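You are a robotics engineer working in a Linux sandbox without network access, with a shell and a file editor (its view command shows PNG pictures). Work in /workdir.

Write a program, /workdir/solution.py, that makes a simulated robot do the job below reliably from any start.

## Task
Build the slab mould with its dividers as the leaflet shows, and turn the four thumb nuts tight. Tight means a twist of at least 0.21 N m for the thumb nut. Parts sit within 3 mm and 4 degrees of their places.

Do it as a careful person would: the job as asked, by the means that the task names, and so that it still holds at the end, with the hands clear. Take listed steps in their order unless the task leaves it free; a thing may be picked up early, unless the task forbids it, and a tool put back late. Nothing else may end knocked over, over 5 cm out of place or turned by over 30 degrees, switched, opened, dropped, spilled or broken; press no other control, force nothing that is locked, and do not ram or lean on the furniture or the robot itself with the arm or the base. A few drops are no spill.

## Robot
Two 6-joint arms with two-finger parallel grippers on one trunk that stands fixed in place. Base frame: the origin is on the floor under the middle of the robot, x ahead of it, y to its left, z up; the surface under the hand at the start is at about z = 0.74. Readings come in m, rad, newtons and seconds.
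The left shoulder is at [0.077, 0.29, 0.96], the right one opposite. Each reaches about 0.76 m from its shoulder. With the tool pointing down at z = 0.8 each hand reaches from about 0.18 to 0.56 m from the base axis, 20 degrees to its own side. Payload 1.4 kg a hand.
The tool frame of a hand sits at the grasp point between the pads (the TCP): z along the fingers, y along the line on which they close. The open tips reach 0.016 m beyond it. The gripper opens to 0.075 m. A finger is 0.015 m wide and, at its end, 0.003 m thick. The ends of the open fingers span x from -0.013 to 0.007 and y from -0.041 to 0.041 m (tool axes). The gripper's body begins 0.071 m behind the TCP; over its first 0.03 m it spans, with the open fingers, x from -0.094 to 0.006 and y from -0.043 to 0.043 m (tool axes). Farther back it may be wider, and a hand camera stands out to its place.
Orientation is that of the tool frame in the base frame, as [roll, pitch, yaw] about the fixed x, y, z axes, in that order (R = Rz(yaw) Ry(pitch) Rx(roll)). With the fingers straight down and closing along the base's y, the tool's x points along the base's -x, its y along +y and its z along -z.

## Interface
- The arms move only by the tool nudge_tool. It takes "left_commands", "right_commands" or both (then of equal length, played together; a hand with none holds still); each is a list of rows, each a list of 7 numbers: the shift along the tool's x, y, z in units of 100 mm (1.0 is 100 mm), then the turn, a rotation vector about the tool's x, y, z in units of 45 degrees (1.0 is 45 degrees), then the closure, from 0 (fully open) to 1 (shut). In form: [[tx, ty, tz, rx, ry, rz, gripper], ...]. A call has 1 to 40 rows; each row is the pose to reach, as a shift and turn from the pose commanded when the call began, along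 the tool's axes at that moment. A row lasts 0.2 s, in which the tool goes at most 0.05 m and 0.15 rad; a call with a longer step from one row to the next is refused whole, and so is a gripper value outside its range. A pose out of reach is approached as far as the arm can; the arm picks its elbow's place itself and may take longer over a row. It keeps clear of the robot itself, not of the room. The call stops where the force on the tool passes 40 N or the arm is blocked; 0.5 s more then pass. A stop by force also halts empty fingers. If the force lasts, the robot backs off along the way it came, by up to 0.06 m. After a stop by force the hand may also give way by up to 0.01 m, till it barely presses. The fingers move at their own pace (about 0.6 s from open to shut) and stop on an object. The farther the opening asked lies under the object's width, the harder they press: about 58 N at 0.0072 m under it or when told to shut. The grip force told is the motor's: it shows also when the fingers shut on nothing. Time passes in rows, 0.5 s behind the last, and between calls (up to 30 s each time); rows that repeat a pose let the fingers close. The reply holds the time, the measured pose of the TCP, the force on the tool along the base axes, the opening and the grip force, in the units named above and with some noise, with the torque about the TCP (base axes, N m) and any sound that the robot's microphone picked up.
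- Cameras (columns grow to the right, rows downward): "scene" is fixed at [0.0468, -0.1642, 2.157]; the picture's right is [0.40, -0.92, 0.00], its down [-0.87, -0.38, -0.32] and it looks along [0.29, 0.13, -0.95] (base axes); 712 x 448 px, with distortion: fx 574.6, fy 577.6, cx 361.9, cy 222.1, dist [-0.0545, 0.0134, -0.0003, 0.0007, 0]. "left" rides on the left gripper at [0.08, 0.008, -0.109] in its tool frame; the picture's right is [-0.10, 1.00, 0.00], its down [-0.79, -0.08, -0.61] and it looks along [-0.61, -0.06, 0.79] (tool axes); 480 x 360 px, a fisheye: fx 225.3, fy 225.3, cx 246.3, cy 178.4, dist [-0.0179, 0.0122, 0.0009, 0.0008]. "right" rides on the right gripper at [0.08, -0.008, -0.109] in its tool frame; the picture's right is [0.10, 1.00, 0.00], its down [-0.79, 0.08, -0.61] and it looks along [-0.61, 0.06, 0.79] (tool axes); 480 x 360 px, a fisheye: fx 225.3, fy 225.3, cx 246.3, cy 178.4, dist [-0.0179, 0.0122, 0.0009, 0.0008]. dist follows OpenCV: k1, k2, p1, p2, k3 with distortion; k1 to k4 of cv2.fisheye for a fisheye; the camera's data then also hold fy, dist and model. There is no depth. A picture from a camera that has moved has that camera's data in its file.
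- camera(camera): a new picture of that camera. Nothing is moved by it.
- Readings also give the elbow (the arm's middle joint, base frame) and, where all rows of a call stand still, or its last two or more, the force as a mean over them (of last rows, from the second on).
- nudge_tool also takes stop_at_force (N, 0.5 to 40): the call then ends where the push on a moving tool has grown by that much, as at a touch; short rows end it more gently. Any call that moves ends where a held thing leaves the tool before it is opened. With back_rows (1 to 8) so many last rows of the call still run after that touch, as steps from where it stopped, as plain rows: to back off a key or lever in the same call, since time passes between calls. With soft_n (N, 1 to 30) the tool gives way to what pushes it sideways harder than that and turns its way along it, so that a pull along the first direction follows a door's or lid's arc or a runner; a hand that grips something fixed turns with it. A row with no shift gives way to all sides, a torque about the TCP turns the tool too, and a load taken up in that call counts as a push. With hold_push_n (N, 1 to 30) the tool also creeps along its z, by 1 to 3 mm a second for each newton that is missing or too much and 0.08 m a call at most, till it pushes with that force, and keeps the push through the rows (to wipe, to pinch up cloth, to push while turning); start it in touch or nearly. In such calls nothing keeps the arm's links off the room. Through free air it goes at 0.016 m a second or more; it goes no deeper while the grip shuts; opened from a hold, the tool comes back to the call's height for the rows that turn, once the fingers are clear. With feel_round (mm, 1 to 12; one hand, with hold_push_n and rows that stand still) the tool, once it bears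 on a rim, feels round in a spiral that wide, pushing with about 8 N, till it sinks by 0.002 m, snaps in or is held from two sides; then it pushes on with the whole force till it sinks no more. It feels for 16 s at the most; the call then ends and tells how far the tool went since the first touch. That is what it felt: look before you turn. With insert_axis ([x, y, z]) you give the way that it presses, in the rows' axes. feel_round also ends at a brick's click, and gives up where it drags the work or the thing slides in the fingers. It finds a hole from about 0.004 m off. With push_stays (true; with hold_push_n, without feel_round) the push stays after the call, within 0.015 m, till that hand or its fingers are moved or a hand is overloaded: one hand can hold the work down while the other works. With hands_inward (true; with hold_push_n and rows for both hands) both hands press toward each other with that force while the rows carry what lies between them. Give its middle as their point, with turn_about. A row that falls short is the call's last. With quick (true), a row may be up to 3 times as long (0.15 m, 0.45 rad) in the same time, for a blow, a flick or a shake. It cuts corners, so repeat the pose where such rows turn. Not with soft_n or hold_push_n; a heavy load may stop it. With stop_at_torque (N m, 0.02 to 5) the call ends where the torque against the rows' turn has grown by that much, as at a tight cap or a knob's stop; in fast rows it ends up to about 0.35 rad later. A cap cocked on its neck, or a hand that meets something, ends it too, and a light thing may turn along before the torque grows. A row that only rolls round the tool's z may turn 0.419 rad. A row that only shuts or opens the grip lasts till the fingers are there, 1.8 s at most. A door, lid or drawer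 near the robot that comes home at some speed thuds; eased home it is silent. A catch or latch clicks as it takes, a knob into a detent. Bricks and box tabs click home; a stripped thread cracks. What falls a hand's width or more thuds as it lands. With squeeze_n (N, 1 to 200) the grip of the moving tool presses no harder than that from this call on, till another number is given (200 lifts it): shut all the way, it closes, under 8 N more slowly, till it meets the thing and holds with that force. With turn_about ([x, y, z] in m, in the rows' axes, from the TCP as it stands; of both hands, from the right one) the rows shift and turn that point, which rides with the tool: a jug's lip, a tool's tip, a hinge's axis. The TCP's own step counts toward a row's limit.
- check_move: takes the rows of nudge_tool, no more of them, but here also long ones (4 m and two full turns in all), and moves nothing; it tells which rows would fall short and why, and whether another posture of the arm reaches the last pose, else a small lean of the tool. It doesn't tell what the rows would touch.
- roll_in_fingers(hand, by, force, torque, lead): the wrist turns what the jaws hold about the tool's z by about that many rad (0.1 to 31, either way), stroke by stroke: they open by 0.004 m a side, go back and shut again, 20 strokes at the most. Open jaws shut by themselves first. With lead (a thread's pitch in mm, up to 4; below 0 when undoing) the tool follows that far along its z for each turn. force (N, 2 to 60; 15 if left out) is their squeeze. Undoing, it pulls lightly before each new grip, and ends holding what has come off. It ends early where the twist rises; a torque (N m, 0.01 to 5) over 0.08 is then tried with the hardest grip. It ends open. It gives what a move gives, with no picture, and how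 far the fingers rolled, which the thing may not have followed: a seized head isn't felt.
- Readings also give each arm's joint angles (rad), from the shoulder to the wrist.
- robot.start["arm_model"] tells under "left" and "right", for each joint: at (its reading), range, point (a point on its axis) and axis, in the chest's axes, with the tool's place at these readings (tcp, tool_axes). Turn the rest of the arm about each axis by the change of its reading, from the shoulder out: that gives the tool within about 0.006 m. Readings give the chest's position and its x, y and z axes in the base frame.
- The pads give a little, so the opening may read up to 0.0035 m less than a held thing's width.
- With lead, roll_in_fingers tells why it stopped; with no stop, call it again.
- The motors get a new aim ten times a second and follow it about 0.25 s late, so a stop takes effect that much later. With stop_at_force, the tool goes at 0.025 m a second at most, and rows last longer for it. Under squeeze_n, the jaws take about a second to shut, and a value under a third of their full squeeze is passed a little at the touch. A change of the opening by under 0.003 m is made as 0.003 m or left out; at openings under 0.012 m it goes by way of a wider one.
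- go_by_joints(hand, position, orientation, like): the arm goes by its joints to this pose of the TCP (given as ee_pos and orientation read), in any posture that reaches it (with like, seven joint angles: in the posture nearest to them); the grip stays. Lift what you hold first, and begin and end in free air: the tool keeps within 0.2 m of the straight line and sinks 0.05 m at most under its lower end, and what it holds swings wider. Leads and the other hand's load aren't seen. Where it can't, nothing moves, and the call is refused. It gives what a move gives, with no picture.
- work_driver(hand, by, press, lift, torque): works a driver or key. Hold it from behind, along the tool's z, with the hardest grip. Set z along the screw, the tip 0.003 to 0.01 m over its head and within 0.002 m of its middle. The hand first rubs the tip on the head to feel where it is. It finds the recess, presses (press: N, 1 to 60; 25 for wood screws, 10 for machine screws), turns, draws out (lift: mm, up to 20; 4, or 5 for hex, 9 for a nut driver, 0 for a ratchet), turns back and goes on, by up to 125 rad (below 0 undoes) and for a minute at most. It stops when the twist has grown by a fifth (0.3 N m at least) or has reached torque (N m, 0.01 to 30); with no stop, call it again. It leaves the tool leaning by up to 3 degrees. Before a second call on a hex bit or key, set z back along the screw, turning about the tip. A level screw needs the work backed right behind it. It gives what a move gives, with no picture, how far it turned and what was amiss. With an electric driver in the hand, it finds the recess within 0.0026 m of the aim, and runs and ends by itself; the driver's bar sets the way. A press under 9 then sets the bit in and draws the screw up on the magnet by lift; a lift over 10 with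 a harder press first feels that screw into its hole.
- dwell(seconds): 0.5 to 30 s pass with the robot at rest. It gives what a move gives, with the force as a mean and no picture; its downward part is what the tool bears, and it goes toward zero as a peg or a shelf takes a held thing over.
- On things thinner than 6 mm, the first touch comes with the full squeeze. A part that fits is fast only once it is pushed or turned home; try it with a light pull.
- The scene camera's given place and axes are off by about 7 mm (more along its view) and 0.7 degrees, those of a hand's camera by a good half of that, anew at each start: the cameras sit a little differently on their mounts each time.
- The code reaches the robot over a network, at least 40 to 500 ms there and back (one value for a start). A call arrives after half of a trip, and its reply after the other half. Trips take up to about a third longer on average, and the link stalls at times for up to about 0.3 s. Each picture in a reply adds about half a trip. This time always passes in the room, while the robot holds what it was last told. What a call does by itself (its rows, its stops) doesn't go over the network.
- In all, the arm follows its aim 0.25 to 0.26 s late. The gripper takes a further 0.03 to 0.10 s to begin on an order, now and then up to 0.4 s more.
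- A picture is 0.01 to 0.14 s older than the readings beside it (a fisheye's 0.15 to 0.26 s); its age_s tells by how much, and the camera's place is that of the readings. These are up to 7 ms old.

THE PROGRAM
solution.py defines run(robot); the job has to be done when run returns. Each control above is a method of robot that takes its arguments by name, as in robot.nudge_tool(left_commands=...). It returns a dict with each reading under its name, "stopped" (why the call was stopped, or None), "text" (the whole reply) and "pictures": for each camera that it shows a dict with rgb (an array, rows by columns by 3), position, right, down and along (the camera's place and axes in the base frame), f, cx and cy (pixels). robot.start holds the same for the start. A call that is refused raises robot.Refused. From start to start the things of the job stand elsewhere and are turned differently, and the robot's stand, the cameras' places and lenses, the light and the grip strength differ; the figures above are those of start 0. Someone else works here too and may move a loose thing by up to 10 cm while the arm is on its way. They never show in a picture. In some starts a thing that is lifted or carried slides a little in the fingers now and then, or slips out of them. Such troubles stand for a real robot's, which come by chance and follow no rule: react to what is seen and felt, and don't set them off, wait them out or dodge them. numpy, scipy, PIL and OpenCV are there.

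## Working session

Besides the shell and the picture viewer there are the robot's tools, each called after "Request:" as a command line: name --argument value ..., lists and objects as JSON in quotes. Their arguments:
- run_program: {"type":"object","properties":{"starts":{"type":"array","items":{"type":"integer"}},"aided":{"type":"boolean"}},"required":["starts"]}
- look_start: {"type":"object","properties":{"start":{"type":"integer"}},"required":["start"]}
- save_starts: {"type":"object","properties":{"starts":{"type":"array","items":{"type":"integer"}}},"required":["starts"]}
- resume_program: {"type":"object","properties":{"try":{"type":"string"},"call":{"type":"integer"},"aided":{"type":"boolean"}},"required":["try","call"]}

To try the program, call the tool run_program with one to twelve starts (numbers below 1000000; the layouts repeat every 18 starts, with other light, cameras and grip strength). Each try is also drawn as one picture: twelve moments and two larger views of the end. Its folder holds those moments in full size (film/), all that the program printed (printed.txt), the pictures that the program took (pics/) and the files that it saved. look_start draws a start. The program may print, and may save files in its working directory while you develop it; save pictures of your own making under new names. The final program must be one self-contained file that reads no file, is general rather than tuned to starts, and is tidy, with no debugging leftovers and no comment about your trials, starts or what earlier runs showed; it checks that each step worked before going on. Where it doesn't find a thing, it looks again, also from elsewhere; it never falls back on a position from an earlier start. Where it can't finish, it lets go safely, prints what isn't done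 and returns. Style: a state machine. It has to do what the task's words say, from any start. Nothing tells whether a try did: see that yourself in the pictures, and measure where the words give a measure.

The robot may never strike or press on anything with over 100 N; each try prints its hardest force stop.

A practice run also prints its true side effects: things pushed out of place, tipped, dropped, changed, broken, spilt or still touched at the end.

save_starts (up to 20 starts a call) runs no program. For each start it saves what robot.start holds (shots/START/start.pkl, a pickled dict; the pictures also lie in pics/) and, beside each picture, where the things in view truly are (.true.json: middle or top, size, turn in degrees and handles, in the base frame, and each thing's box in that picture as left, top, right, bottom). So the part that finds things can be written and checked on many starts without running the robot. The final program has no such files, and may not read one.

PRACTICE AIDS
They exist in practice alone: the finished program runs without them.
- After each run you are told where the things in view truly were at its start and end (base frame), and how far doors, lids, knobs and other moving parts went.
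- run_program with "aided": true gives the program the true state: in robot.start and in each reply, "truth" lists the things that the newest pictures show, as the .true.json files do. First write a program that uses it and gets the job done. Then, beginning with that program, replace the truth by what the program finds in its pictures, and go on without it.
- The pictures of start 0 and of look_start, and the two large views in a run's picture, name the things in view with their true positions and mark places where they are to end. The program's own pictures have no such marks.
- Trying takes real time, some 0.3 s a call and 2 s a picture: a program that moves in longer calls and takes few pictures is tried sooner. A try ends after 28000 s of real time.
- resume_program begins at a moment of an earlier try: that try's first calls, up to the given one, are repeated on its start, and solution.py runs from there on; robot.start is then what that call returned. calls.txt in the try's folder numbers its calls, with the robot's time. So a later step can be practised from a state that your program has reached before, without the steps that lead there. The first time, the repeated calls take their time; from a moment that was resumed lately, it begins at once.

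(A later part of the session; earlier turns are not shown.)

Request:
run_program --starts '[160,149,159,161]' --aided true

```text
start 160: the program ran to its end; ended at 1922 s after 863 calls; force stops 0; side effects: none; picture: runs/029_start160/film.png
truly, at the start (base frame, m): slab mould base middle [0.508, -0.114, 0.784], turned -90.0 degrees; grooved end wall middle [0.541, 0.129, 0.762], turned -105.0 degrees; side wall middle [0.49, -0.405, 0.768], turned -78.0 degrees; long divider middle [0.578, -0.386, 0.768], turned -78.0 degrees; clamp bar middle [0.639, -0.115, 0.746], turned -89.0 degrees; grooved end wall middle [0.641, 0.153, 0.762], turned -101.0 degrees; side wall middle [0.534, -0.396, 0.768], turned -78.0 degrees; long divider middle [0.622, -0.377, 0.768], turned -78.0 degrees; clamp bar middle [0.678, -0.1, 0.746], turned -90.0 degrees; short divider middle [0.387, 0.192, 0.768], turned 4.0 degrees; short divider middle [0.389, 0.153, 0.768], turned 4.0 degrees; short divider middle [0.392, 0.113, 0.768], turned 4.0 degrees; short divider middle [0.394, 0.073, 0.768], turned 4.0 degrees; thumb nut middle [0.371, -0.193, 0.748], turned 92.0 degrees; thumb nut middle [0.336, -0.322, 0.748], turned 73.0 degrees; thumb nut middle [0.36, -0.267, 0.748], turned 8.0 degrees
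truly, at the end (base frame, m): slab mould base middle [0.399, -0.156, 0.784], turned -90.0 degrees; grooved end wall middle [0.399, -0.046, 0.778], turned 0.0 degrees; side wall middle [0.324, -0.156, 0.778], turned 90.0 degrees; long divider middle [0.375, -0.156, 0.778], turned 90.0 degrees; clamp bar middle [0.473, -0.157, 0.807], turned -90.0 degrees; grooved end wall middle [0.399, -0.266, 0.778], turned -180.0 degrees; side wall middle [0.473, -0.155, 0.778], turned 90.0 degrees; long divider middle [0.423, -0.156, 0.778], turned 90.0 degrees; clamp bar middle [0.326, -0.157, 0.807], turned -90.0 degrees; short divider middle [0.399, -0.097, 0.778], turned 0.0 degrees; short divider middle [0.399, -0.137, 0.778], turned 0.0 degrees; short divider middle [0.399, -0.176, 0.778], turned 0.0 degrees; short divider middle [0.399, -0.216, 0.778], turned 0.0 degrees; thumb nut middle [0.473, -0.268, 0.821], turned -60.0 degrees; thumb nut middle [0.325, -0.044, 0.821], turned 145.0 degrees; thumb nut middle [0.473, -0.044, 0.821], turned 75.0 degrees
pick: the side wall has slipped out of the right hand
The mould is built and its four thumb nuts are tight.

start 149: the program ran to its end; ended at 1961 s after 1054 calls; force stops 0; side effects: none; picture: runs/029_start149/film.png
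truly, at the start (base frame, m): slab mould base middle [0.543, 0.105, 0.784], turned -84.0 degrees; grooved end wall middle [0.599, 0.352, 0.762], turned -106.0 degrees; side wall middle [0.506, -0.181, 0.768], turned -92.0 degrees; long divider middle [0.596, -0.183, 0.768], turned -92.0 degrees; clamp bar middle [0.689, 0.061, 0.746], turned -93.0 degrees; grooved end wall middle [0.716, 0.345, 0.762], turned -89.0 degrees; side wall middle [0.551, -0.182, 0.768], turned -92.0 degrees; long divider middle [0.641, -0.185, 0.768], turned -92.0 degrees; clamp bar middle [0.728, 0.1, 0.746], turned -90.0 degrees; short divider middle [0.45, 0.411, 0.768], turned 14.0 degrees; short divider middle [0.459, 0.372, 0.768], turned 14.0 degrees; short divider middle [0.469, 0.333, 0.768], turned 14.0 degrees; short divider middle [0.479, 0.294, 0.768], turned 14.0 degrees; thumb nut middle [0.374, 0.117, 0.748], turned 157.0 degrees; thumb nut middle [0.398, -0.132, 0.748], turned 53.0 degrees; thumb nut middle [0.384, -0.074, 0.748], turned -57.0 degrees
truly, at the end (base frame, m): slab mould base middle [0.417, 0.035, 0.784], turned -85.0 degrees; grooved end wall middle [0.408, 0.145, 0.778], turned 5.0 degrees; side wall middle [0.491, 0.042, 0.778], turned -85.0 degrees; long divider middle [0.394, 0.034, 0.778], turned -85.0 degrees; clamp bar middle [0.491, 0.042, 0.807], turned -86.0 degrees; grooved end wall middle [0.427, -0.073, 0.778], turned -175.0 degrees; side wall middle [0.343, 0.03, 0.778], turned -85.0 degrees; long divider middle [0.441, 0.038, 0.778], turned -85.0 degrees; clamp bar middle [0.344, 0.029, 0.807], turned -86.0 degrees; short divider middle [0.412, 0.096, 0.778], turned 5.0 degrees; short divider middle [0.415, 0.056, 0.778], turned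 5.0 degrees; short divider middle [0.42, 0.016, 0.778], turned 5.0 degrees; short divider middle [0.423, -0.023, 0.778], turned 5.0 degrees; thumb nut middle [0.334, 0.141, 0.821], turned 72.0 degrees; thumb nut middle [0.482, 0.153, 0.821], turned -35.0 degrees; thumb nut middle [0.353, -0.083, 0.821], turned 78.0 degrees
fit: the end wall has slipped out of the left hand
screw: the thumb nut is not between the fingers
screw: the thumb nut is not between the fingers
screw: the thumb nut is not between the fingers
screw: the thumb nut is not between the fingers
screw: the thumb nut is not between the fingers
screw: the thumb nut is not between the fingers
pick: the hand has met something
The mould is built and its four thumb nuts are tight.

start 159: the program ran to its end; ended at 2251 s after 1028 calls; force stops 0; side effects: none; picture: runs/029_start159/film.png
truly, at the start (base frame, m): slab mould base middle [0.545, -0.1, 0.784], turned -90.0 degrees; grooved end wall middle [0.631, 0.147, 0.762], turned -92.0 degrees; side wall middle [0.476, -0.402, 0.768], turned -92.0 degrees; long divider middle [0.566, -0.405, 0.768], turned -92.0 degrees; clamp bar middle [0.67, -0.117, 0.746], turned -88.0 degrees; grooved end wall middle [0.68, 0.128, 0.762], turned -88.0 degrees; side wall middle [0.521, -0.404, 0.768], turned -92.0 degrees; long divider middle [0.611, -0.406, 0.768], turned -92.0 degrees; clamp bar middle [0.728, -0.1, 0.746], turned -90.0 degrees; short divider middle [0.488, 0.21, 0.768], turned -10.0 degrees; short divider middle [0.481, 0.17, 0.768], turned -10.0 degrees; short divider middle [0.475, 0.131, 0.768], turned -10.0 degrees; short divider middle [0.468, 0.091, 0.768], turned -10.0 degrees; thumb nut middle [0.396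, -0.247, 0.748], turned -7.0 degrees; thumb nut middle [0.412, 0.003, 0.748], turned -48.0 degrees; thumb nut middle [0.424, -0.304, 0.748], turned -162.0 degrees
truly, at the end (base frame, m): slab mould base middle [0.465, -0.081, 0.784], turned -90.0 degrees; grooved end wall middle [0.465, 0.028, 0.778], turned 0.0 degrees; side wall middle [0.391, -0.081, 0.778], turned 90.0 degrees; long divider middle [0.441, -0.082, 0.778], turned 90.0 degrees; clamp bar middle [0.539, -0.081, 0.807], turned -90.0 degrees; grooved end wall middle [0.465, -0.192, 0.778], turned 180.0 degrees; side wall middle [0.539, -0.081, 0.778], turned 90.0 degrees; long divider middle [0.489, -0.082, 0.778], turned 90.0 degrees; clamp bar middle [0.392, -0.081, 0.807], turned -90.0 degrees; short divider middle [0.465, -0.022, 0.778], turned 0.0 degrees; short divider middle [0.465, -0.061, 0.778], turned 0.0 degrees; short divider middle [0.465, -0.102, 0.778], turned 0.0 degrees; short divider middle [0.466, -0.142, 0.778], turned 0.0 degrees; thumb nut middle [0.539, 0.031, 0.821], turned -105.0 degrees; thumb nut middle [0.539, -0.193, 0.821], turned 160.0 degrees; thumb nut middle [0.391, 0.031, 0.821], turned -94.0 degrees
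fit: the arms are in each other's way
The mould is built and its four thumb nuts are tight.

start 161: the program ran to its end; ended at 1727 s after 941 calls; force stops 0; side effects: none; picture: runs/029_start161/film.png
truly, at the start (base frame, m): slab mould base middle [0.553, -0.043, 0.784], turned -88.0 degrees; grooved end wall middle [0.578, 0.195, 0.762], turned -94.0 degrees; side wall middle [0.503, -0.349, 0.768], turned -74.0 degrees; long divider middle [0.589, -0.324, 0.768], turned -74.0 degrees; clamp bar middle [0.68, -0.05, 0.746], turned -90.0 degrees; grooved end wall middle [0.69, 0.187, 0.762], turned -89.0 degrees; side wall middle [0.546, -0.337, 0.768], turned -74.0 degrees; long divider middle [0.632, -0.312, 0.768], turned -74.0 degrees; clamp bar middle [0.717, -0.11, 0.746], turned 91.0 degrees; short divider middle [0.447, 0.272, 0.768], turned 3.0 degrees; short divider middle [0.449, 0.232, 0.768], turned 3.0 degrees; short divider middle [0.451, 0.192, 0.768], turned 3.0 degrees; short divider middle [0.452, 0.152, 0.768], turned 3.0 degrees; thumb nut middle [0.38, -0.108, 0.748], turned 148.0 degrees; thumb nut middle [0.417, 0.051, 0.748], turned -64.0 degrees; thumb nut middle [0.374, -0.233, 0.748], turned 159.0 degrees
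truly, at the end (base frame, m): slab mould base middle [0.445, -0.044, 0.784], turned -88.0 degrees; grooved end wall middle [0.443, 0.066, 0.778], turned 1.0 degrees; side wall middle [0.372, -0.045, 0.778], turned 91.0 degrees; long divider middle [0.422, -0.044, 0.778], turned 92.0 degrees; clamp bar middle [0.519, -0.043, 0.807], turned -88.0 degrees; grooved end wall middle [0.449, -0.154, 0.778], turned -179.0 degrees; side wall middle [0.52, -0.042, 0.778], turned 91.0 degrees; long divider middle [0.47, -0.043, 0.778], turned 92.0 degrees; clamp bar middle [0.372, -0.045, 0.807], turned 92.0 degrees; short divider middle [0.445, 0.016, 0.778], turned 1.0 degrees; short divider middle [0.446, -0.024, 0.778], turned 1.0 degrees; short divider middle [0.447, -0.064, 0.778], turned 1.0 degrees; short divider middle [0.448, -0.103, 0.778], turned 1.0 degrees; thumb nut middle [0.374, -0.158, 0.821], turned 60.0 degrees; thumb nut middle [0.522, -0.154, 0.821], turned 166.0 degrees; thumb nut middle [0.368, 0.066, 0.821], turned -124.0 degrees
pick: the end wall has slipped out of the right hand
The mould is built and its four thumb nuts are tight.
```

```bash
cd /workdir; grep -n "==\|TROUBLE\|goal\|gripped\|checked\|threaded\|nudge" runs/029_start149/log.txt | cut -c1-200 | sed -n '1,400p' | awk 'NR>0' | grep -n "TROUBLE\|goal\|nudge" | head -30; grep -n "TROUBLE screw" runs/029_start149/log.txt | head -1
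```

```text
4:119:[13] goal base [0.541 0.104] 96 [0.436 0.074] 90
9:135:[26] nudge_tool t: 55.6 | left_ee_pos: [0.3768, 0.2644, 0.7551] | left_orientation: [-3.125, 0.11, 1.671] | left_wrist_force: [-0.1, -0.5, 3.2] | left_ft_torque: [0.02, 0.01, -0.03] | left_gripper
12:141:[30] goal base [0.542 0.104] 96 [0.436 0.074] 90
19:157:[47] goal base [0.541 0.103] 96 [0.436 0.074] 90
24:170:[59] nudge_tool t: 109.2 | left_ee_pos: [0.32, 0.3264, 0.986] | left_orientation: [-3.112, -0.003, -3.06] | left_wrist_force: [0.2, -0.6, 0.1] | left_ft_torque: [0.0, 0.02, -0.01] | left_gripper_w
27:174:[63] goal base [0.541 0.104] 96 [0.436 0.074] 90
31:187:[81] goal rack [ 0.569 -0.185] -92 [ 0.553 -0.195] -108
50:248:[131] nudge_tool t: 225.3 | left_ee_pos: [0.5706, 0.2688, 0.7921] | left_orientation: [-3.096, 0.243, -2.604] | left_wrist_force: [-2.1, -0.8, 2.0] | left_ft_torque: [0.11, -0.12, 0.03] | left_gri
57:268:[148] nudge_tool t: 252.1 | left_ee_pos: [0.4376, -0.0372, 0.8786] | left_orientation: [-3.059, 0.417, -3.035] | left_wrist_force: [1.2, -1.8, -0.3] | left_ft_torque: [-0.04, 0.03, -0.04] | left_g
58:269:[148] TROUBLE fit the end wall has slipped out of the left hand 
165:734:[611] nudge_tool t: 984.8 | left_ee_pos: [0.3749, 0.1883, 0.8326] | left_orientation: [-3.142, -0.033, -1.684] | left_wrist_force: [1.2, -0.3, 1.2] | left_ft_torque: [0.11, 0.09, -0.09] | left_gri
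177:783:[664] TROUBLE screw the thumb nut is not between the fingers 
183:804:[681] TROUBLE screw the thumb nut is not between the fingers 
189:820:[697] TROUBLE screw the thumb nut is not between the fingers 
195:836:[713] TROUBLE screw the thumb nut is not between the fingers 
201:855:[731] TROUBLE screw the thumb nut is not between the fingers 
207:873:[747] TROUBLE screw the thumb nut is not between the fingers 
213:891:[761] nudge_tool t: 1332.4 | left_ee_pos: [0.3209, 0.3248, 0.9882] | left_orientation: [-3.12, -0.003, -3.03] | left_wrist_force: [-0.1, 0.2, -0.4] | left_ft_torque: [0.03, -0.02, -0.01] | left_gr
214:909:[789] nudge_tool t: 1386.1 | left_ee_pos: [0.3208, 0.3248, 0.9881] | left_orientation: [-3.12, -0.003, -3.03] | left_wrist_force: [-0.4, 0.2, -0.1] | left_ft_torque: [0.0, 0.01, 0.0] | left_grippe
218:935:[815] nudge_tool t: 1430.2 | left_ee_pos: [0.3208, 0.3247, 0.988] | left_orientation: [-3.12, -0.003, -3.03] | left_wrist_force: [-1.0, -0.2, -0.3] | left_ft_torque: [0.04, 0.0, 0.0] | left_grippe
219:936:[815] TROUBLE pick the hand has met something 
229:1002:[840] nudge_tool t: 1484.7 | left_ee_pos: [0.3207, 0.3255, 0.9868] | left_orientation: [-3.124, 0.0, -3.027] | left_wrist_force: [-0.2, 0.1, 0.0] | left_ft_torque: [0.01, 0.01, 0.0] | left_grippe
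235:1022:[885] nudge_tool t: 1600.7 | left_ee_pos: [0.4775, 0.1559, 0.8292] | left_orientation: [3.131, 0.182, 0.913] | left_wrist_force: [-1.5, -0.7, 0.3] | left_ft_torque: [0.1, 0.07, -0.03] | left_grip
236:1039:[909] nudge_tool t: 1640.2 | left_ee_pos: [0.4809, 0.1504, 0.8313] | left_orientation: [-3.1, 0.131, -3.098] | left_wrist_force: [-0.2, 0.8, 1.4] | left_ft_torque: [-0.08, 0.0, -0.01] | left_grip
248:1112:[1031] nudge_tool t: 1923.1 | left_ee_pos: [0.3191, 0.3238, 0.9882] | left_orientation: [-3.114, -0.009, -3.04] | left_wrist_force: [-0.1, 0.3, -0.5] | left_ft_torque: [0.0, -0.03, -0.01] | left_
783:[664] TROUBLE screw the thumb nut is not between the fingers 
```

View /workdir/runs/029_start149/film.png

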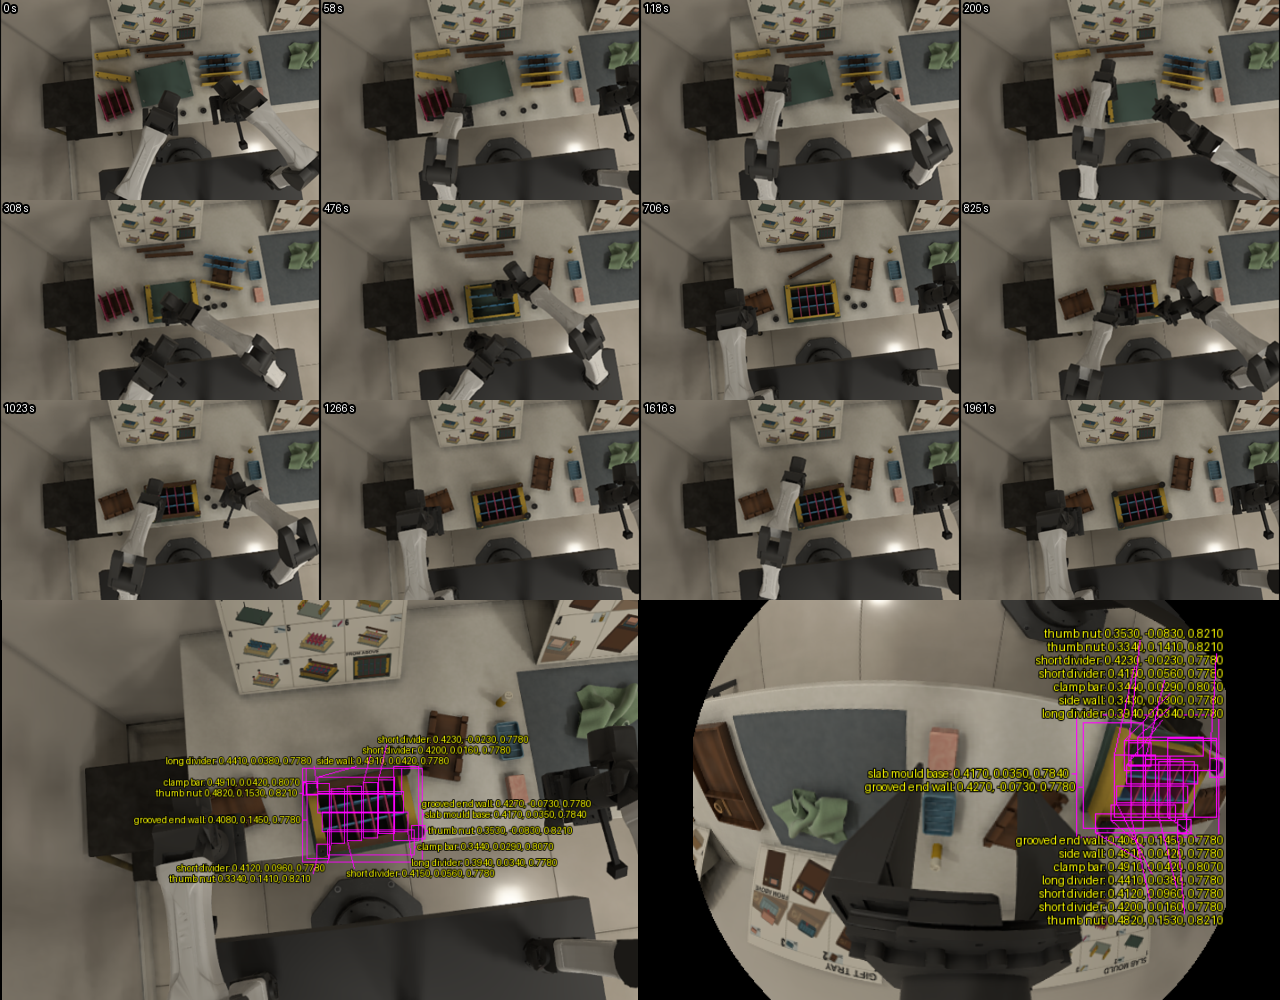

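```bash
cd /workdir; sed -n 745,965p runs/029_start149/log.txt | cut -c1-190
```

```text
[625]   tighten 26.0 0.34 [-5.  4. -5.  8.  0. 56.] 162.5 [0.8, 1.0, 1.2]
[626]   tighten 28.0 0.4 [-2.  3. -5.  7. -2. 50.] 160.0 [1.6, 3.2, -1.1]
[627]   tighten 30.0 0.39 [-3.  2. -3.  7. -2. 56.] 158.4 [1.1, 1.2, 0.5]
[628]   tighten 32.0 0.45 [-4. -1.  1.  3. -0. 59.] 156.6 [0.7, 0.2, -0.3]
[631] == choose t 1014.9
[631] == plan t 1014.9
[631] == pick t 1014.9
[631] grasp thumb nut [ 0.395 -0.179  0.74 ] right cost 0.9 along 1 tilt 10 lean 0 to [ 0.369 -0.035  0.813] True
[633] fit 1.9 long :0.00/1 long :0.50/7 short:0.42/7 clamp:0.67/8
[635] fit 1.7 long :0.17/4 short:0.00/2 clamp:0.72/32
[636]     miss [-1.3 -1.2  0.1] [1.5 1.3 0.2] [  3.  -3. -10.   3.  10.   9.]
[637]     miss [ 0.4  0.3 -0.8] [0.4 0.4 0.9] [  2.  -4. -12.   9.  12.   6.]
[638] gripped [26.7]
[640] fit 1.6 short:0.77/30 thumb:0.67/9
[640] == carry t 1032.3
[640] == fit t 1032.3
[643] fit 1.8 short:0.79/14 end w:0.38/24 thumb:0.67/10
[643]   poor [('end wall', 1.0)]
[643] fit 1.8 short:0.79/14 thumb:0.67/10
[643]     miss [-2.7 -5.2  7.1] [2.7 5.3 7.3] [ -1.   2. -21.   7.  11.   0.]
[644]     miss [ 0.4 -1.3 -0.8] [0.4 1.4 0.9] [  0.  -1. -20.   6.  14.   4.]
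[646] fit 1.1 long :0.75/28 short:0.52/21 short:0.75/10 short:0.74/23 end w:0.48/25 clamp:0.74/96 thumb:0.67/10
[646]     miss [0.6 1.  8.1] [0.7 1.1 8.2] [  1.  -5. -13.   3.  11.   8.]
[647]     miss [-0.3  0.3 -0.1] [0.4 0.3 0.1] [  1.  -7. -10.   0.   7.  12.]
[648] threaded 0.6 [-0.2 -0.   0.6  0.3 -0.1 -0.1] [1.4 4.3 4.4] [-0.3, -1.3, 1.1]
[651] == check t 1049.4
[653] fit 3.0 thumb:0.74/34 side :0.67/9 short:0.74/23 clamp:0.68/63 thumb:0.75/28
[653] checked thumb nut True [-0.2  0.4  6.4 -0.1  0.  -0. ]
[653] == choose t 1049.4
[653] == screw t 1049.4
[656] fit 1.7 side :0.17/5 side :0.38/16 short:0.31/55 short:0.61/99 short:0.68/80 clamp:0.75/152 clamp:0.47/17 thumb:0.32/34
[656]   poor [('side wall', 1.0), ('short divider', 0.97)]
[656] fit 1.7 side :0.17/5 short:0.61/99 short:0.66/80 clamp:0.75/152 clamp:0.47/17 thumb:0.32/34
[658] fit 1.9 side :0.17/4 side :0.25/16 short:0.39/57 short:0.68/99 short:0.73/79 clamp:0.79/146 clamp:0.47/17 thumb:0.26/34 thumb:0.74/34
[658]   poor [('side wall', 1.0), ('short divider', 0.94)]
[658] fit 2.0 side :0.17/4 short:0.68/99 short:0.73/79 clamp:0.79/146 clamp:0.47/17 thumb:0.26/34 thumb:0.76/34
[659]     miss [0.5 0.6 0.5] [0.6 0.7 0.5] [  2.  -4. -14.   4.   0.  12.]
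[661] stroke 0.65 None 0.06 [ 2. -5. -3.  9. -5. 13.]
[664] TROUBLE screw the thumb nut is not between the fingers 
[664] == recover t 1079.9
[668] == choose t 1090.5
[668] == find t 1090.5
[668] viewpoint right 2.66 [ 0.72  0.66  1.    1.26  0.21 -0.24]
[670] fit 6.3 side :0.17/10 side :0.00/57 clamp:0.68/150 thumb:0.38/34
[670]   poor [('side wall', 1.0), ('thumb nut', 0.86)]
[670] fit 6.3 side :0.17/10 clamp:0.67/150
[670] == choose t 1094.2
[670] == screw t 1094.2
[672] fit 2.5 side :0.08/5 side :0.50/16 long :0.78/110 short:0.33/54 short:0.61/98 short:0.65/80 end w:0.03/61 clamp:0.58/152 clamp:0.40/15 thumb:0.26/34 thumb:0.71/31
[672]   poor [('short divider', 0.96), ('end wall', 1.0)]
[672] fit 2.6 side :0.17/5 side :0.50/16 short:0.63/97 short:0.64/80 clamp:0.62/152 clamp:0.36/14 thumb:0.26/34 thumb:0.68/31
[672]   poor [('clamp bar', 1.0)]
[672] fit 2.6 side :0.17/5 side :0.50/16 short:0.65/97 short:0.64/80 clamp:0.62/152 thumb:0.26/34 thumb:0.68/31
[674] fit 1.4 side :0.25/5 side :0.38/16 short:0.36/58 short:0.60/99 short:0.70/79 end w:0.03/62 clamp:0.63/145 clamp:0.65/20 thumb:0.24/34 thumb:0.79/34
[674]   poor [('side wall', 1.0), ('short divider', 0.97), ('end wall', 1.0), ('thumb nut', 0.96)]
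[674] fit 1.6 side :0.25/5 short:0.60/99 short:0.70/79 clamp:0.63/145 clamp:0.65/20 thumb:0.79/34
[675]     miss [1.5 1.5 0.2] [1.6 1.6 0.2] [  1. -11.  -3.  -7.   3.   7.]
[676]     miss [-0.4 -0.2 -2.4] [0.4 0.2 2.4] [  1. -12. -12.   5.   3.   7.]
[678] stroke 0.65 None 0.01 [  3. -10.   0.   6.  -4.  20.]
[681] TROUBLE screw the thumb nut is not between the fingers 
[681] == recover t 1124.3
[685] == choose t 1134.9
[685] == find t 1134.9
[685] viewpoint right 2.6 [0.59 0.58 1.13 1.22 0.26 0.19]
[687] fit 5.7 end w:0.72/64 clamp:0.61/157 thumb:0.26/34
[687] == choose t 1138.4
[687] == screw t 1138.4
[689] fit 2.0 side :0.17/6 side :0.23/13 long :0.78/107 short:0.73/67 short:0.74/88 clamp:0.49/148 clamp:0.59/41 thumb:0.06/33 thumb:0.66/29 thumb:0.79/34
[689]   poor [('side wall', 1.0), ('thumb nut', 0.95)]
[689] fit 2.0 side :0.17/6 long :0.79/107 short:0.73/67 short:0.73/88 clamp:0.49/148 clamp:0.56/41 thumb:0.66/29 thumb:0.79/34
[691] fit 1.1 side :0.00/6 side :0.15/13 long :0.80/108 short:0.75/68 short:0.68/88 clamp:0.51/146 clamp:0.63/43 thumb:0.06/33 thumb:0.68/31 thumb:0.74/34
[691]   poor [('side wall', 1.0), ('thumb nut', 0.95)]
[691] fit 1.1 side :0.00/6 long :0.79/108 short:0.75/68 short:0.68/88 clamp:0.51/146 clamp:0.60/43 thumb:0.68/31 thumb:0.74/34
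[692]     miss [ 0.3 -1.   0.1] [0.3 1.1 0.2] [  2.  -8. -10.   1.   9.   0.]
[694] stroke 0.65 None 0.02 [ 2.  0. -7.  5. -7. 10.]
[697] TROUBLE screw the thumb nut is not between the fingers 
[697] == recover t 1167.3
[701] == choose t 1177.9
[701] == find t 1177.9
[701] viewpoint right 2.66 [0.61 0.47 1.3  0.92 0.36 0.53]
[703] fit 4.6 short:0.78/60 clamp:0.73/154 thumb:0.41/34
[703] == choose t 1181.5
[703] == screw t 1181.5
[705] fit 1.9 side :0.00/6 side :0.38/13 short:0.72/87 clamp:0.52/148 clamp:0.52/42 thumb:0.12/33 thumb:0.67/21
[705]   poor [('side wall', 1.0), ('thumb nut', 0.95)]
[705] fit 1.9 side :0.00/6 short:0.75/87 clamp:0.49/148 clamp:0.50/42 thumb:0.67/21
[707] fit 1.3 base:0.65/48 side :0.00/6 side :0.08/13 short:0.73/86 clamp:0.43/146 clamp:0.47/40 thumb:0.06/33 thumb:0.64/22 thumb:0.76/34
[707]   poor [('side wall', 1.0), ('thumb nut', 0.96)]
[707] fit 1.3 base:0.60/48 side :0.00/6 short:0.76/86 clamp:0.44/146 clamp:0.47/40 thumb:0.64/22 thumb:0.76/34
[708]     miss [ 0.4 -0.2  1.4] [0.5 0.3 1.6] [  2.  -1. -16.   2.   4.   5.]
[710] stroke 0.65 None 0.04 [  2.  -4.  -4.   4. -14.  16.]
[713] TROUBLE screw the thumb nut is not between the fingers 
[713] == recover t 1210.7
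[717] == choose t 1221.4
[717] == find t 1221.4
[717] viewpoint right 2.62 [ 0.72  0.51  1.23  1.19 -0.01 -0.26]
[719] fit 5.4 side :0.58/8 side :0.24/59 long :0.72/53 short:0.67/11 short:0.78/49 end w:0.75/32 clamp:0.75/153 thumb:0.18/34
[719]   poor [('side wall', 1.0), ('thumb nut', 0.85)]
[719] fit 5.3 side :0.58/8 long :0.72/53 short:0.67/11 short:0.78/49 end w:0.75/32 clamp:0.75/153
[719] == choose t 1224.9
[719] == screw t 1224.9
[722] fit 1.6 side :0.08/6 side :0.31/13 long :0.78/107 short:0.70/87 clamp:0.46/149 clamp:0.49/39 thumb:0.12/33 thumb:0.68/19
[722]   poor [('side wall', 1.0), ('thumb nut', 0.96)]
[722] fit 1.6 base:0.75/48 side :0.08/6 long :0.78/107 short:0.70/87 clamp:0.46/149 clamp:0.46/39 thumb:0.70/20
[724] fit 1.1 base:0.73/48 side :0.17/6 side :0.15/13 long :0.74/108 short:0.75/68 short:0.69/87 clamp:0.44/147 clamp:0.45/40 thumb:0.12/33 thumb:0.67/21
[724]   poor [('side wall', 1.0), ('thumb nut', 0.95)]
[724] fit 1.1 base:0.73/48 side :0.17/6 long :0.74/108 short:0.74/68 short:0.67/86 clamp:0.44/147 clamp:0.50/40 thumb:0.67/21
[725]     miss [ 0.9 -0.7  1.8] [1.  0.8 1.9] [ 3. -4. -8. -3.  5.  5.]
[726]     miss [-0.2  0.4 -0.7] [0.3 0.5 0.8] [  1.  -4. -12.   3.   5.   8.]
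[728] stroke 0.65 None 0.05 [ 2. -4. -5.  3. -7. 12.]
[731] TROUBLE screw the thumb nut is not between the fingers 
[731] == recover t 1255.1
[735] == choose t 1265.8
[735] == find t 1265.8
[735] viewpoint right 2.67 [0.36 0.43 1.44 0.91 0.66 0.33]
[737] fit 5.1 base:0.80/159 side :0.25/7 short:0.78/59 end w:0.79/62 clamp:0.75/155 thumb:0.35/34 thumb:0.79/34
[737]   poor [('thumb nut', 0.87)]
[737] fit 5.1 base:0.80/159 side :0.25/7 short:0.78/59 end w:0.79/62 clamp:0.72/155 thumb:0.79/34
[737] == choose t 1269.0
[737] == screw t 1269.0
[739] fit 1.7 side :0.00/6 side :0.31/13 short:0.72/87 clamp:0.45/148 clamp:0.56/39 thumb:0.03/33 thumb:0.68/19
[739]   poor [('side wall', 1.0), ('thumb nut', 0.96)]
[739] fit 1.7 side :0.00/6 short:0.72/87 clamp:0.45/148 clamp:0.56/39 thumb:0.68/19
[741] fit 1.2 side :0.00/6 side :0.43/14 short:0.76/68 short:0.74/86 clamp:0.45/146 clamp:0.57/44 thumb:0.06/33 thumb:0.76/34
[741]   poor [('thumb nut', 0.96)]
[741] fit 1.2 side :0.00/6 side :0.43/14 short:0.76/68 short:0.76/86 clamp:0.45/146 clamp:0.57/44 thumb:0.76/34
[742]     miss [-0.4  0.5  1.1] [0.4 0.6 1.2] [  0.  -3. -13.   4.   4.   3.]
[744] stroke 0.67 None 0.02 [  4.  -0.  -4.   2. -15.  20.]
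[747] TROUBLE screw the thumb nut is not between the fingers 
[747] == recover t 1298.6
[751] == choose t 1309.3
[751] == find t 1309.3
[751] viewpoint right 2.68 [ 0.65  0.57  1.21  1.18  0.03 -0.02]
[753] fit 5.1 side :0.50/9 side :0.23/61 clamp:0.66/155 thumb:0.26/34 thumb:0.18/28
[753]   poor [('side wall', 1.0), ('thumb nut', 0.84), ('thumb nut', 0.99)]
[753] fit 5.0 side :0.50/10 clamp:0.66/155
[753] == choose t 1312.7
[753] == screw t 1312.7
[755] fit 1.5 side :0.17/8 side :0.33/12 short:0.71/99 clamp:0.42/144 clamp:0.67/67 thumb:0.03/33 thumb:0.10/20
[755]   poor [('side wall', 1.0), ('thumb nut', 0.98), ('thumb nut', 0.92)]
[755] fit 1.6 side :0.17/8 short:0.71/99 clamp:0.42/144 clamp:0.67/67
[757] fit 1.1 side :0.17/7 side :0.15/13 short:0.77/70 short:0.68/101 clamp:0.47/139 clamp:0.58/64 thumb:0.03/33 thumb:0.05/20
[757]   poor [('side wall', 1.0), ('thumb nut', 0.99), ('thumb nut', 0.97)]
[757] fit 1.1 side :0.17/7 short:0.77/70 short:0.68/101 clamp:0.47/139 clamp:0.58/64
[758]     miss [0.9 1.  1.7] [0.9 1.1 1.8] [ -1.  -7.  -5. -10.   6.   1.]
[759]     miss [-0.6 -0.5 -2.4] [0.6 0.5 2.5] [ -2.  -6. -18.   6.   9.   3.]
[761] nudge_tool t: 1332.4 | left_ee_pos: [0.3209, 0.3248, 0.9882] | left_orientation: [-3.12, -0.003, -3.03] | left_wrist_force: [-0.1, 0.2, -0.4] | left_ft_torque: [0.03, -0.02, -0.01] | l
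[761] stroke 0.54 cut -0.01 [0. 0. 0. 0. 0. 0.]
[766]   tighten 4.0 0.02 [-4.  3. -6.  5.  6. 18.] -118.1 [0.0, 1.1, -0.3]
[767]   tighten 8.0 0.09 [-4.  0. -2.  0.  8. 14.] -122.3 [-1.5, -1.3, 0.1]
[768]   tighten 12.0 0.04 [-4.  1. -3.  1.  7. 15.] -126.2 [-1.8, -2.3, -0.3]
[769]   tighten 16.0 0.08 [-3. -3.  3. -3.  7. 15.] -130.3 [-1.9, -1.4, 0.2]
[770]   tighten 20.0 0.05 [-3. -3.  2. -2.  7. 15.] -134.3 [0.0, -1.8, 0.2]
[771]   tighten 24.0 0.05 [-3. -3.  3. -2.  6. 18.] -138.1 [0.3, 0.1, 1.2]
[772]   tighten 28.0 0.03 [-4. -5.  5. -4.  7. 17.] -142.1 [-1.3, -2.7, 0.4]
[773]   tighten 32.0 0.05 [-1. -4.  4. -3.  5. 17.] -146.4 [0.2, -0.5, 0.3]
[774]   tighten 36.0 0.03 [-3. -6.  7. -7.  6. 20.] -150.0 [-2.0, -1.9, 0.3]
[775]   tighten 40.0 0.04 [-2. -5.  6. -5.  5. 19.] -154.2 [0.2, -0.3, 0.5]
[776]   tighten 44.0 0.07 [-0. -6.  7. -6.  5. 21.] -158.1 [-0.3, -0.2, 0.0]
[777]   tighten 48.0 0.03 [-2. -1.  1.  1.  6. 20.] -162.1 [1.8, 0.4, -0.7]
[778]   tighten 52.0 0.03 [-2. -5.  7. -6.  6. 26.] -165.7 [-1.4, -2.9, -0.1]
[779]   tighten 56.0 0.07 [-0. -5.  7. -4.  5. 21.] -170.1 [1.1, 0.8, 0.1]
[780]   tighten 60.0 0.03 [ -1.  -9.  12. -10.   5.  25.] -173.9 [-0.2, -1.4, 0.0]
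[785] stroke 1.19 None -0.01 [  2.  -5.   8. -14.  -2.  25.]
[789] nudge_tool t: 1386.1 | left_ee_pos: [0.3208, 0.3248, 0.9881] | left_orientation: [-3.12, -0.003, -3.03] | left_wrist_force: [-0.4, 0.2, -0.1] | left_ft_torque: [0.0, 0.01, 0.0] | left_
[789] stroke 1.36 cut -0.06 [0. 0. 0. 0. 0. 0.]
[794]   tighten 4.0 0.09 [-5.  5. -7.  8.  2. 38.] -116.9 [0.0, 1.0, 1.7]
[795]   tighten 8.0 0.12 [-4.  4. -6.  7.  2. 37.] -121.0 [-1.1, -0.2, -0.1]
[796]   tighten 12.0 0.16 [-3.  4. -7.  8.  2. 36.] -125.1 [-0.2, 1.3, 0.9]
[797]   tighten 16.0 0.16 [-4.  6. -9. 12.  1. 44.] -128.6 [1.2, -0.1, 1.6]
[798]   tighten 20.0 0.27 [-5.  4. -5.  7.  2. 52.] -132.0 [0.2, -1.6, 0.0]
[799]   tighten 22.0 0.24 [-4.  5. -7. 10.  1. 53.] -134.0 [1.2, 0.8, 1.0]
[800]   tighten 24.0 0.25 [-4. -2.  4. -1.  1. 51.] -136.2 [-0.7, 0.1, -0.2]
[801]   tighten 26.0 0.29 [-5. -1.  3.  0.  2. 59.] -137.7 [1.4, -0.6, 0.3]
[802]   tighten 28.0 0.3 [-4. -2.  4. -0.  0. 58.] -139.8 [0.4, -0.5, 1.0]
[803]   tighten 30.0 0.34 [-3. -1.  3.  1.  0. 60.] -141.7 [0.9, 0.8, 0.1]
[804]   tighten 32.0 0.36 [-4. -1.  3.  2.  2. 59.] -143.7 [0.9, 0.2, 0.9]
[805]   tighten 34.0 0.39 [-4. -2.  4.  1.  1. 63.] -145.5 [0.5, 0.0, 1.0]
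[806]   tighten 36.0 0.44 [-4. -1.  3.  2.  2. 66.] -147.3 [0.8, 1.1, 1.6]
[807]   tighten 38.0 0.46 [-6. -3.  5.  1.  3. 71.] -148.9 [0.3, -1.1, 2.5]
[810] == choose t 1417.8
[810] == plan t 1417.8
[810] == pick t 1417.8
[810] grasp thumb nut [ 0.394 -0.13   0.74 ] right cost 1.1 along 0 tilt 20 lean 0 to [ 0.496 -0.068  0.813] True
[812] fit 2.2 long :0.73/74 short:0.71/14 short:0.08/2 short:0.00/2 short:0.17/8 end w:0.64/14 clamp:0.48/105 thumb:0.21/29 thumb:0.76/29
[812]   poor [('thumb nut', 0.55)]
[812] fit 2.2 long :0.73/74 short:0.71/14 short:0.08/2 short:0.00/2 short:0.17/8 end w:0.64/14 clamp:0.48/105 thumb:0.76/29
[814] fit 2.7 rack:0.78/58 long :0.74/57 short:0.00/14 short:0.08/2 short:0.08/2 short:0.08/5 clamp:0.19/54 thumb:0.08/8 thumb:0.23/22 thumb:0.62/29
[814]   poor [('short divider', 1.0), ('clamp bar', 0.34), ('thumb nut', 0.31)]
[814] fit 2.7 rack:0.78/58 long :0.74/57 short:0.08/2 short:0.00/2 short:0.08/5 thumb:0.08/8 thumb:0.62/29
[815] nudge_tool t: 1430.2 | left_ee_pos: [0.3208, 0.3247, 0.988] | left_orientation: [-3.12, -0.003, -3.03] | left_wrist_force: [-1.0, -0.2, -0.3] | left_ft_torque: [0.04, 0.0, 0.0] | left_
[815] TROUBLE pick the hand has met something 
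[815] == recover t 1430.2
[819] == choose t 1439.6
[819] == find t 1439.6
[819] viewpoint left 2.24 [-1.01  0.86  0.82  1.42  0.75 -0.86]
[821] fit 2.5 end w:0.79/77 clamp:0.55/103 thumb:0.74/23
[822] viewpoint right 2.78 [ 0.    0.48  1.64  1.21  0.97 -0.94]
[824] fit 2.7 long :0.74/73 long :0.65/74 short:0.47/40 short:0.33/11 short:0.17/11 short:0.67/18 clamp:0.74/118 thumb:0.69/26
[826]   candidate thumb nut [ 0.394 -0.13 ] 0 0.72
[826]   candidate thumb nut [ 0.438 -0.112] 0 0.58
[826]   candidate thumb nut [ 0.184 -0.054] 0 0.47
[826]   locate thumb nut [ 0.441 -0.108  0.74 ] [0. 0. 1.] 0.82 51
[826]   locate thumb nut [ 0.441 -0.108  0.74 ] [-0. -0.  1.] 0.82 51
[826]   locate thumb nut [ 0.185 -0.054  0.74 ] [ 0. -0.  1.] 0.11 4
[826]   locate thumb nut [ 0.185 -0.054  0.74 ] [-0.  0.  1.] 0.11 4
[826]   locate thumb nut [ 0.431 -0.11   0.754] [-1.  0.  0.] 0.37 25
[826]   locate thumb nut [ 0.432 -0.116  0.754] [-1.  0. -0.] 0.33 19
[826]   locate thumb nut [ 0.439 -0.118  0.754] [-1.  0.  0.] 0.48 34
[826]   locate thumb nut [ 0.447 -0.114  0.754] [-1. -0. -0.] 0.39 24
[826]   locate thumb nut [ 0.446 -0.106  0.754] [-1. -0. -0.] 0.54 35
[826]   locate thumb nut [ 0.446 -0.103  0.754] [-1. -0. -0.] 0.44 31
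[826]   locate thumb nut [ 0.44  -0.099  0.754] [-1. -0. -0.] 0.51 36
[826]   locate thumb nut [ 0.435 -0.103  0.754] [-1.  0. -0.] 0.38 34
[826]   locate thumb nut [ 0.174 -0.056  0.754] [-1.  0.  0.] 0.13 4
[826]   locate thumb nut [ 0.18  -0.059  0.754] [-1.  0.  0.] 0.18 6
[826]   locate thumb nut [ 0.191 -0.06   0.754] [-1.  0. -0.] 0.08 3
[826]   locate thumb nut [ 0.198 -0.067  0.754] [-1. -0.  0.] 0.07 2
[826]   locate thumb nut [ 0.188 -0.062  0.754] [-1. -0.  0.] 0.16 3
[826]   locate thumb nut [ 0.195 -0.043  0.754] [-1. -0. -0.] 0.22 6
[826]   locate thumb nut [ 0.188 -0.044  0.754] [-1. -0. -0.] 0.19 6
```

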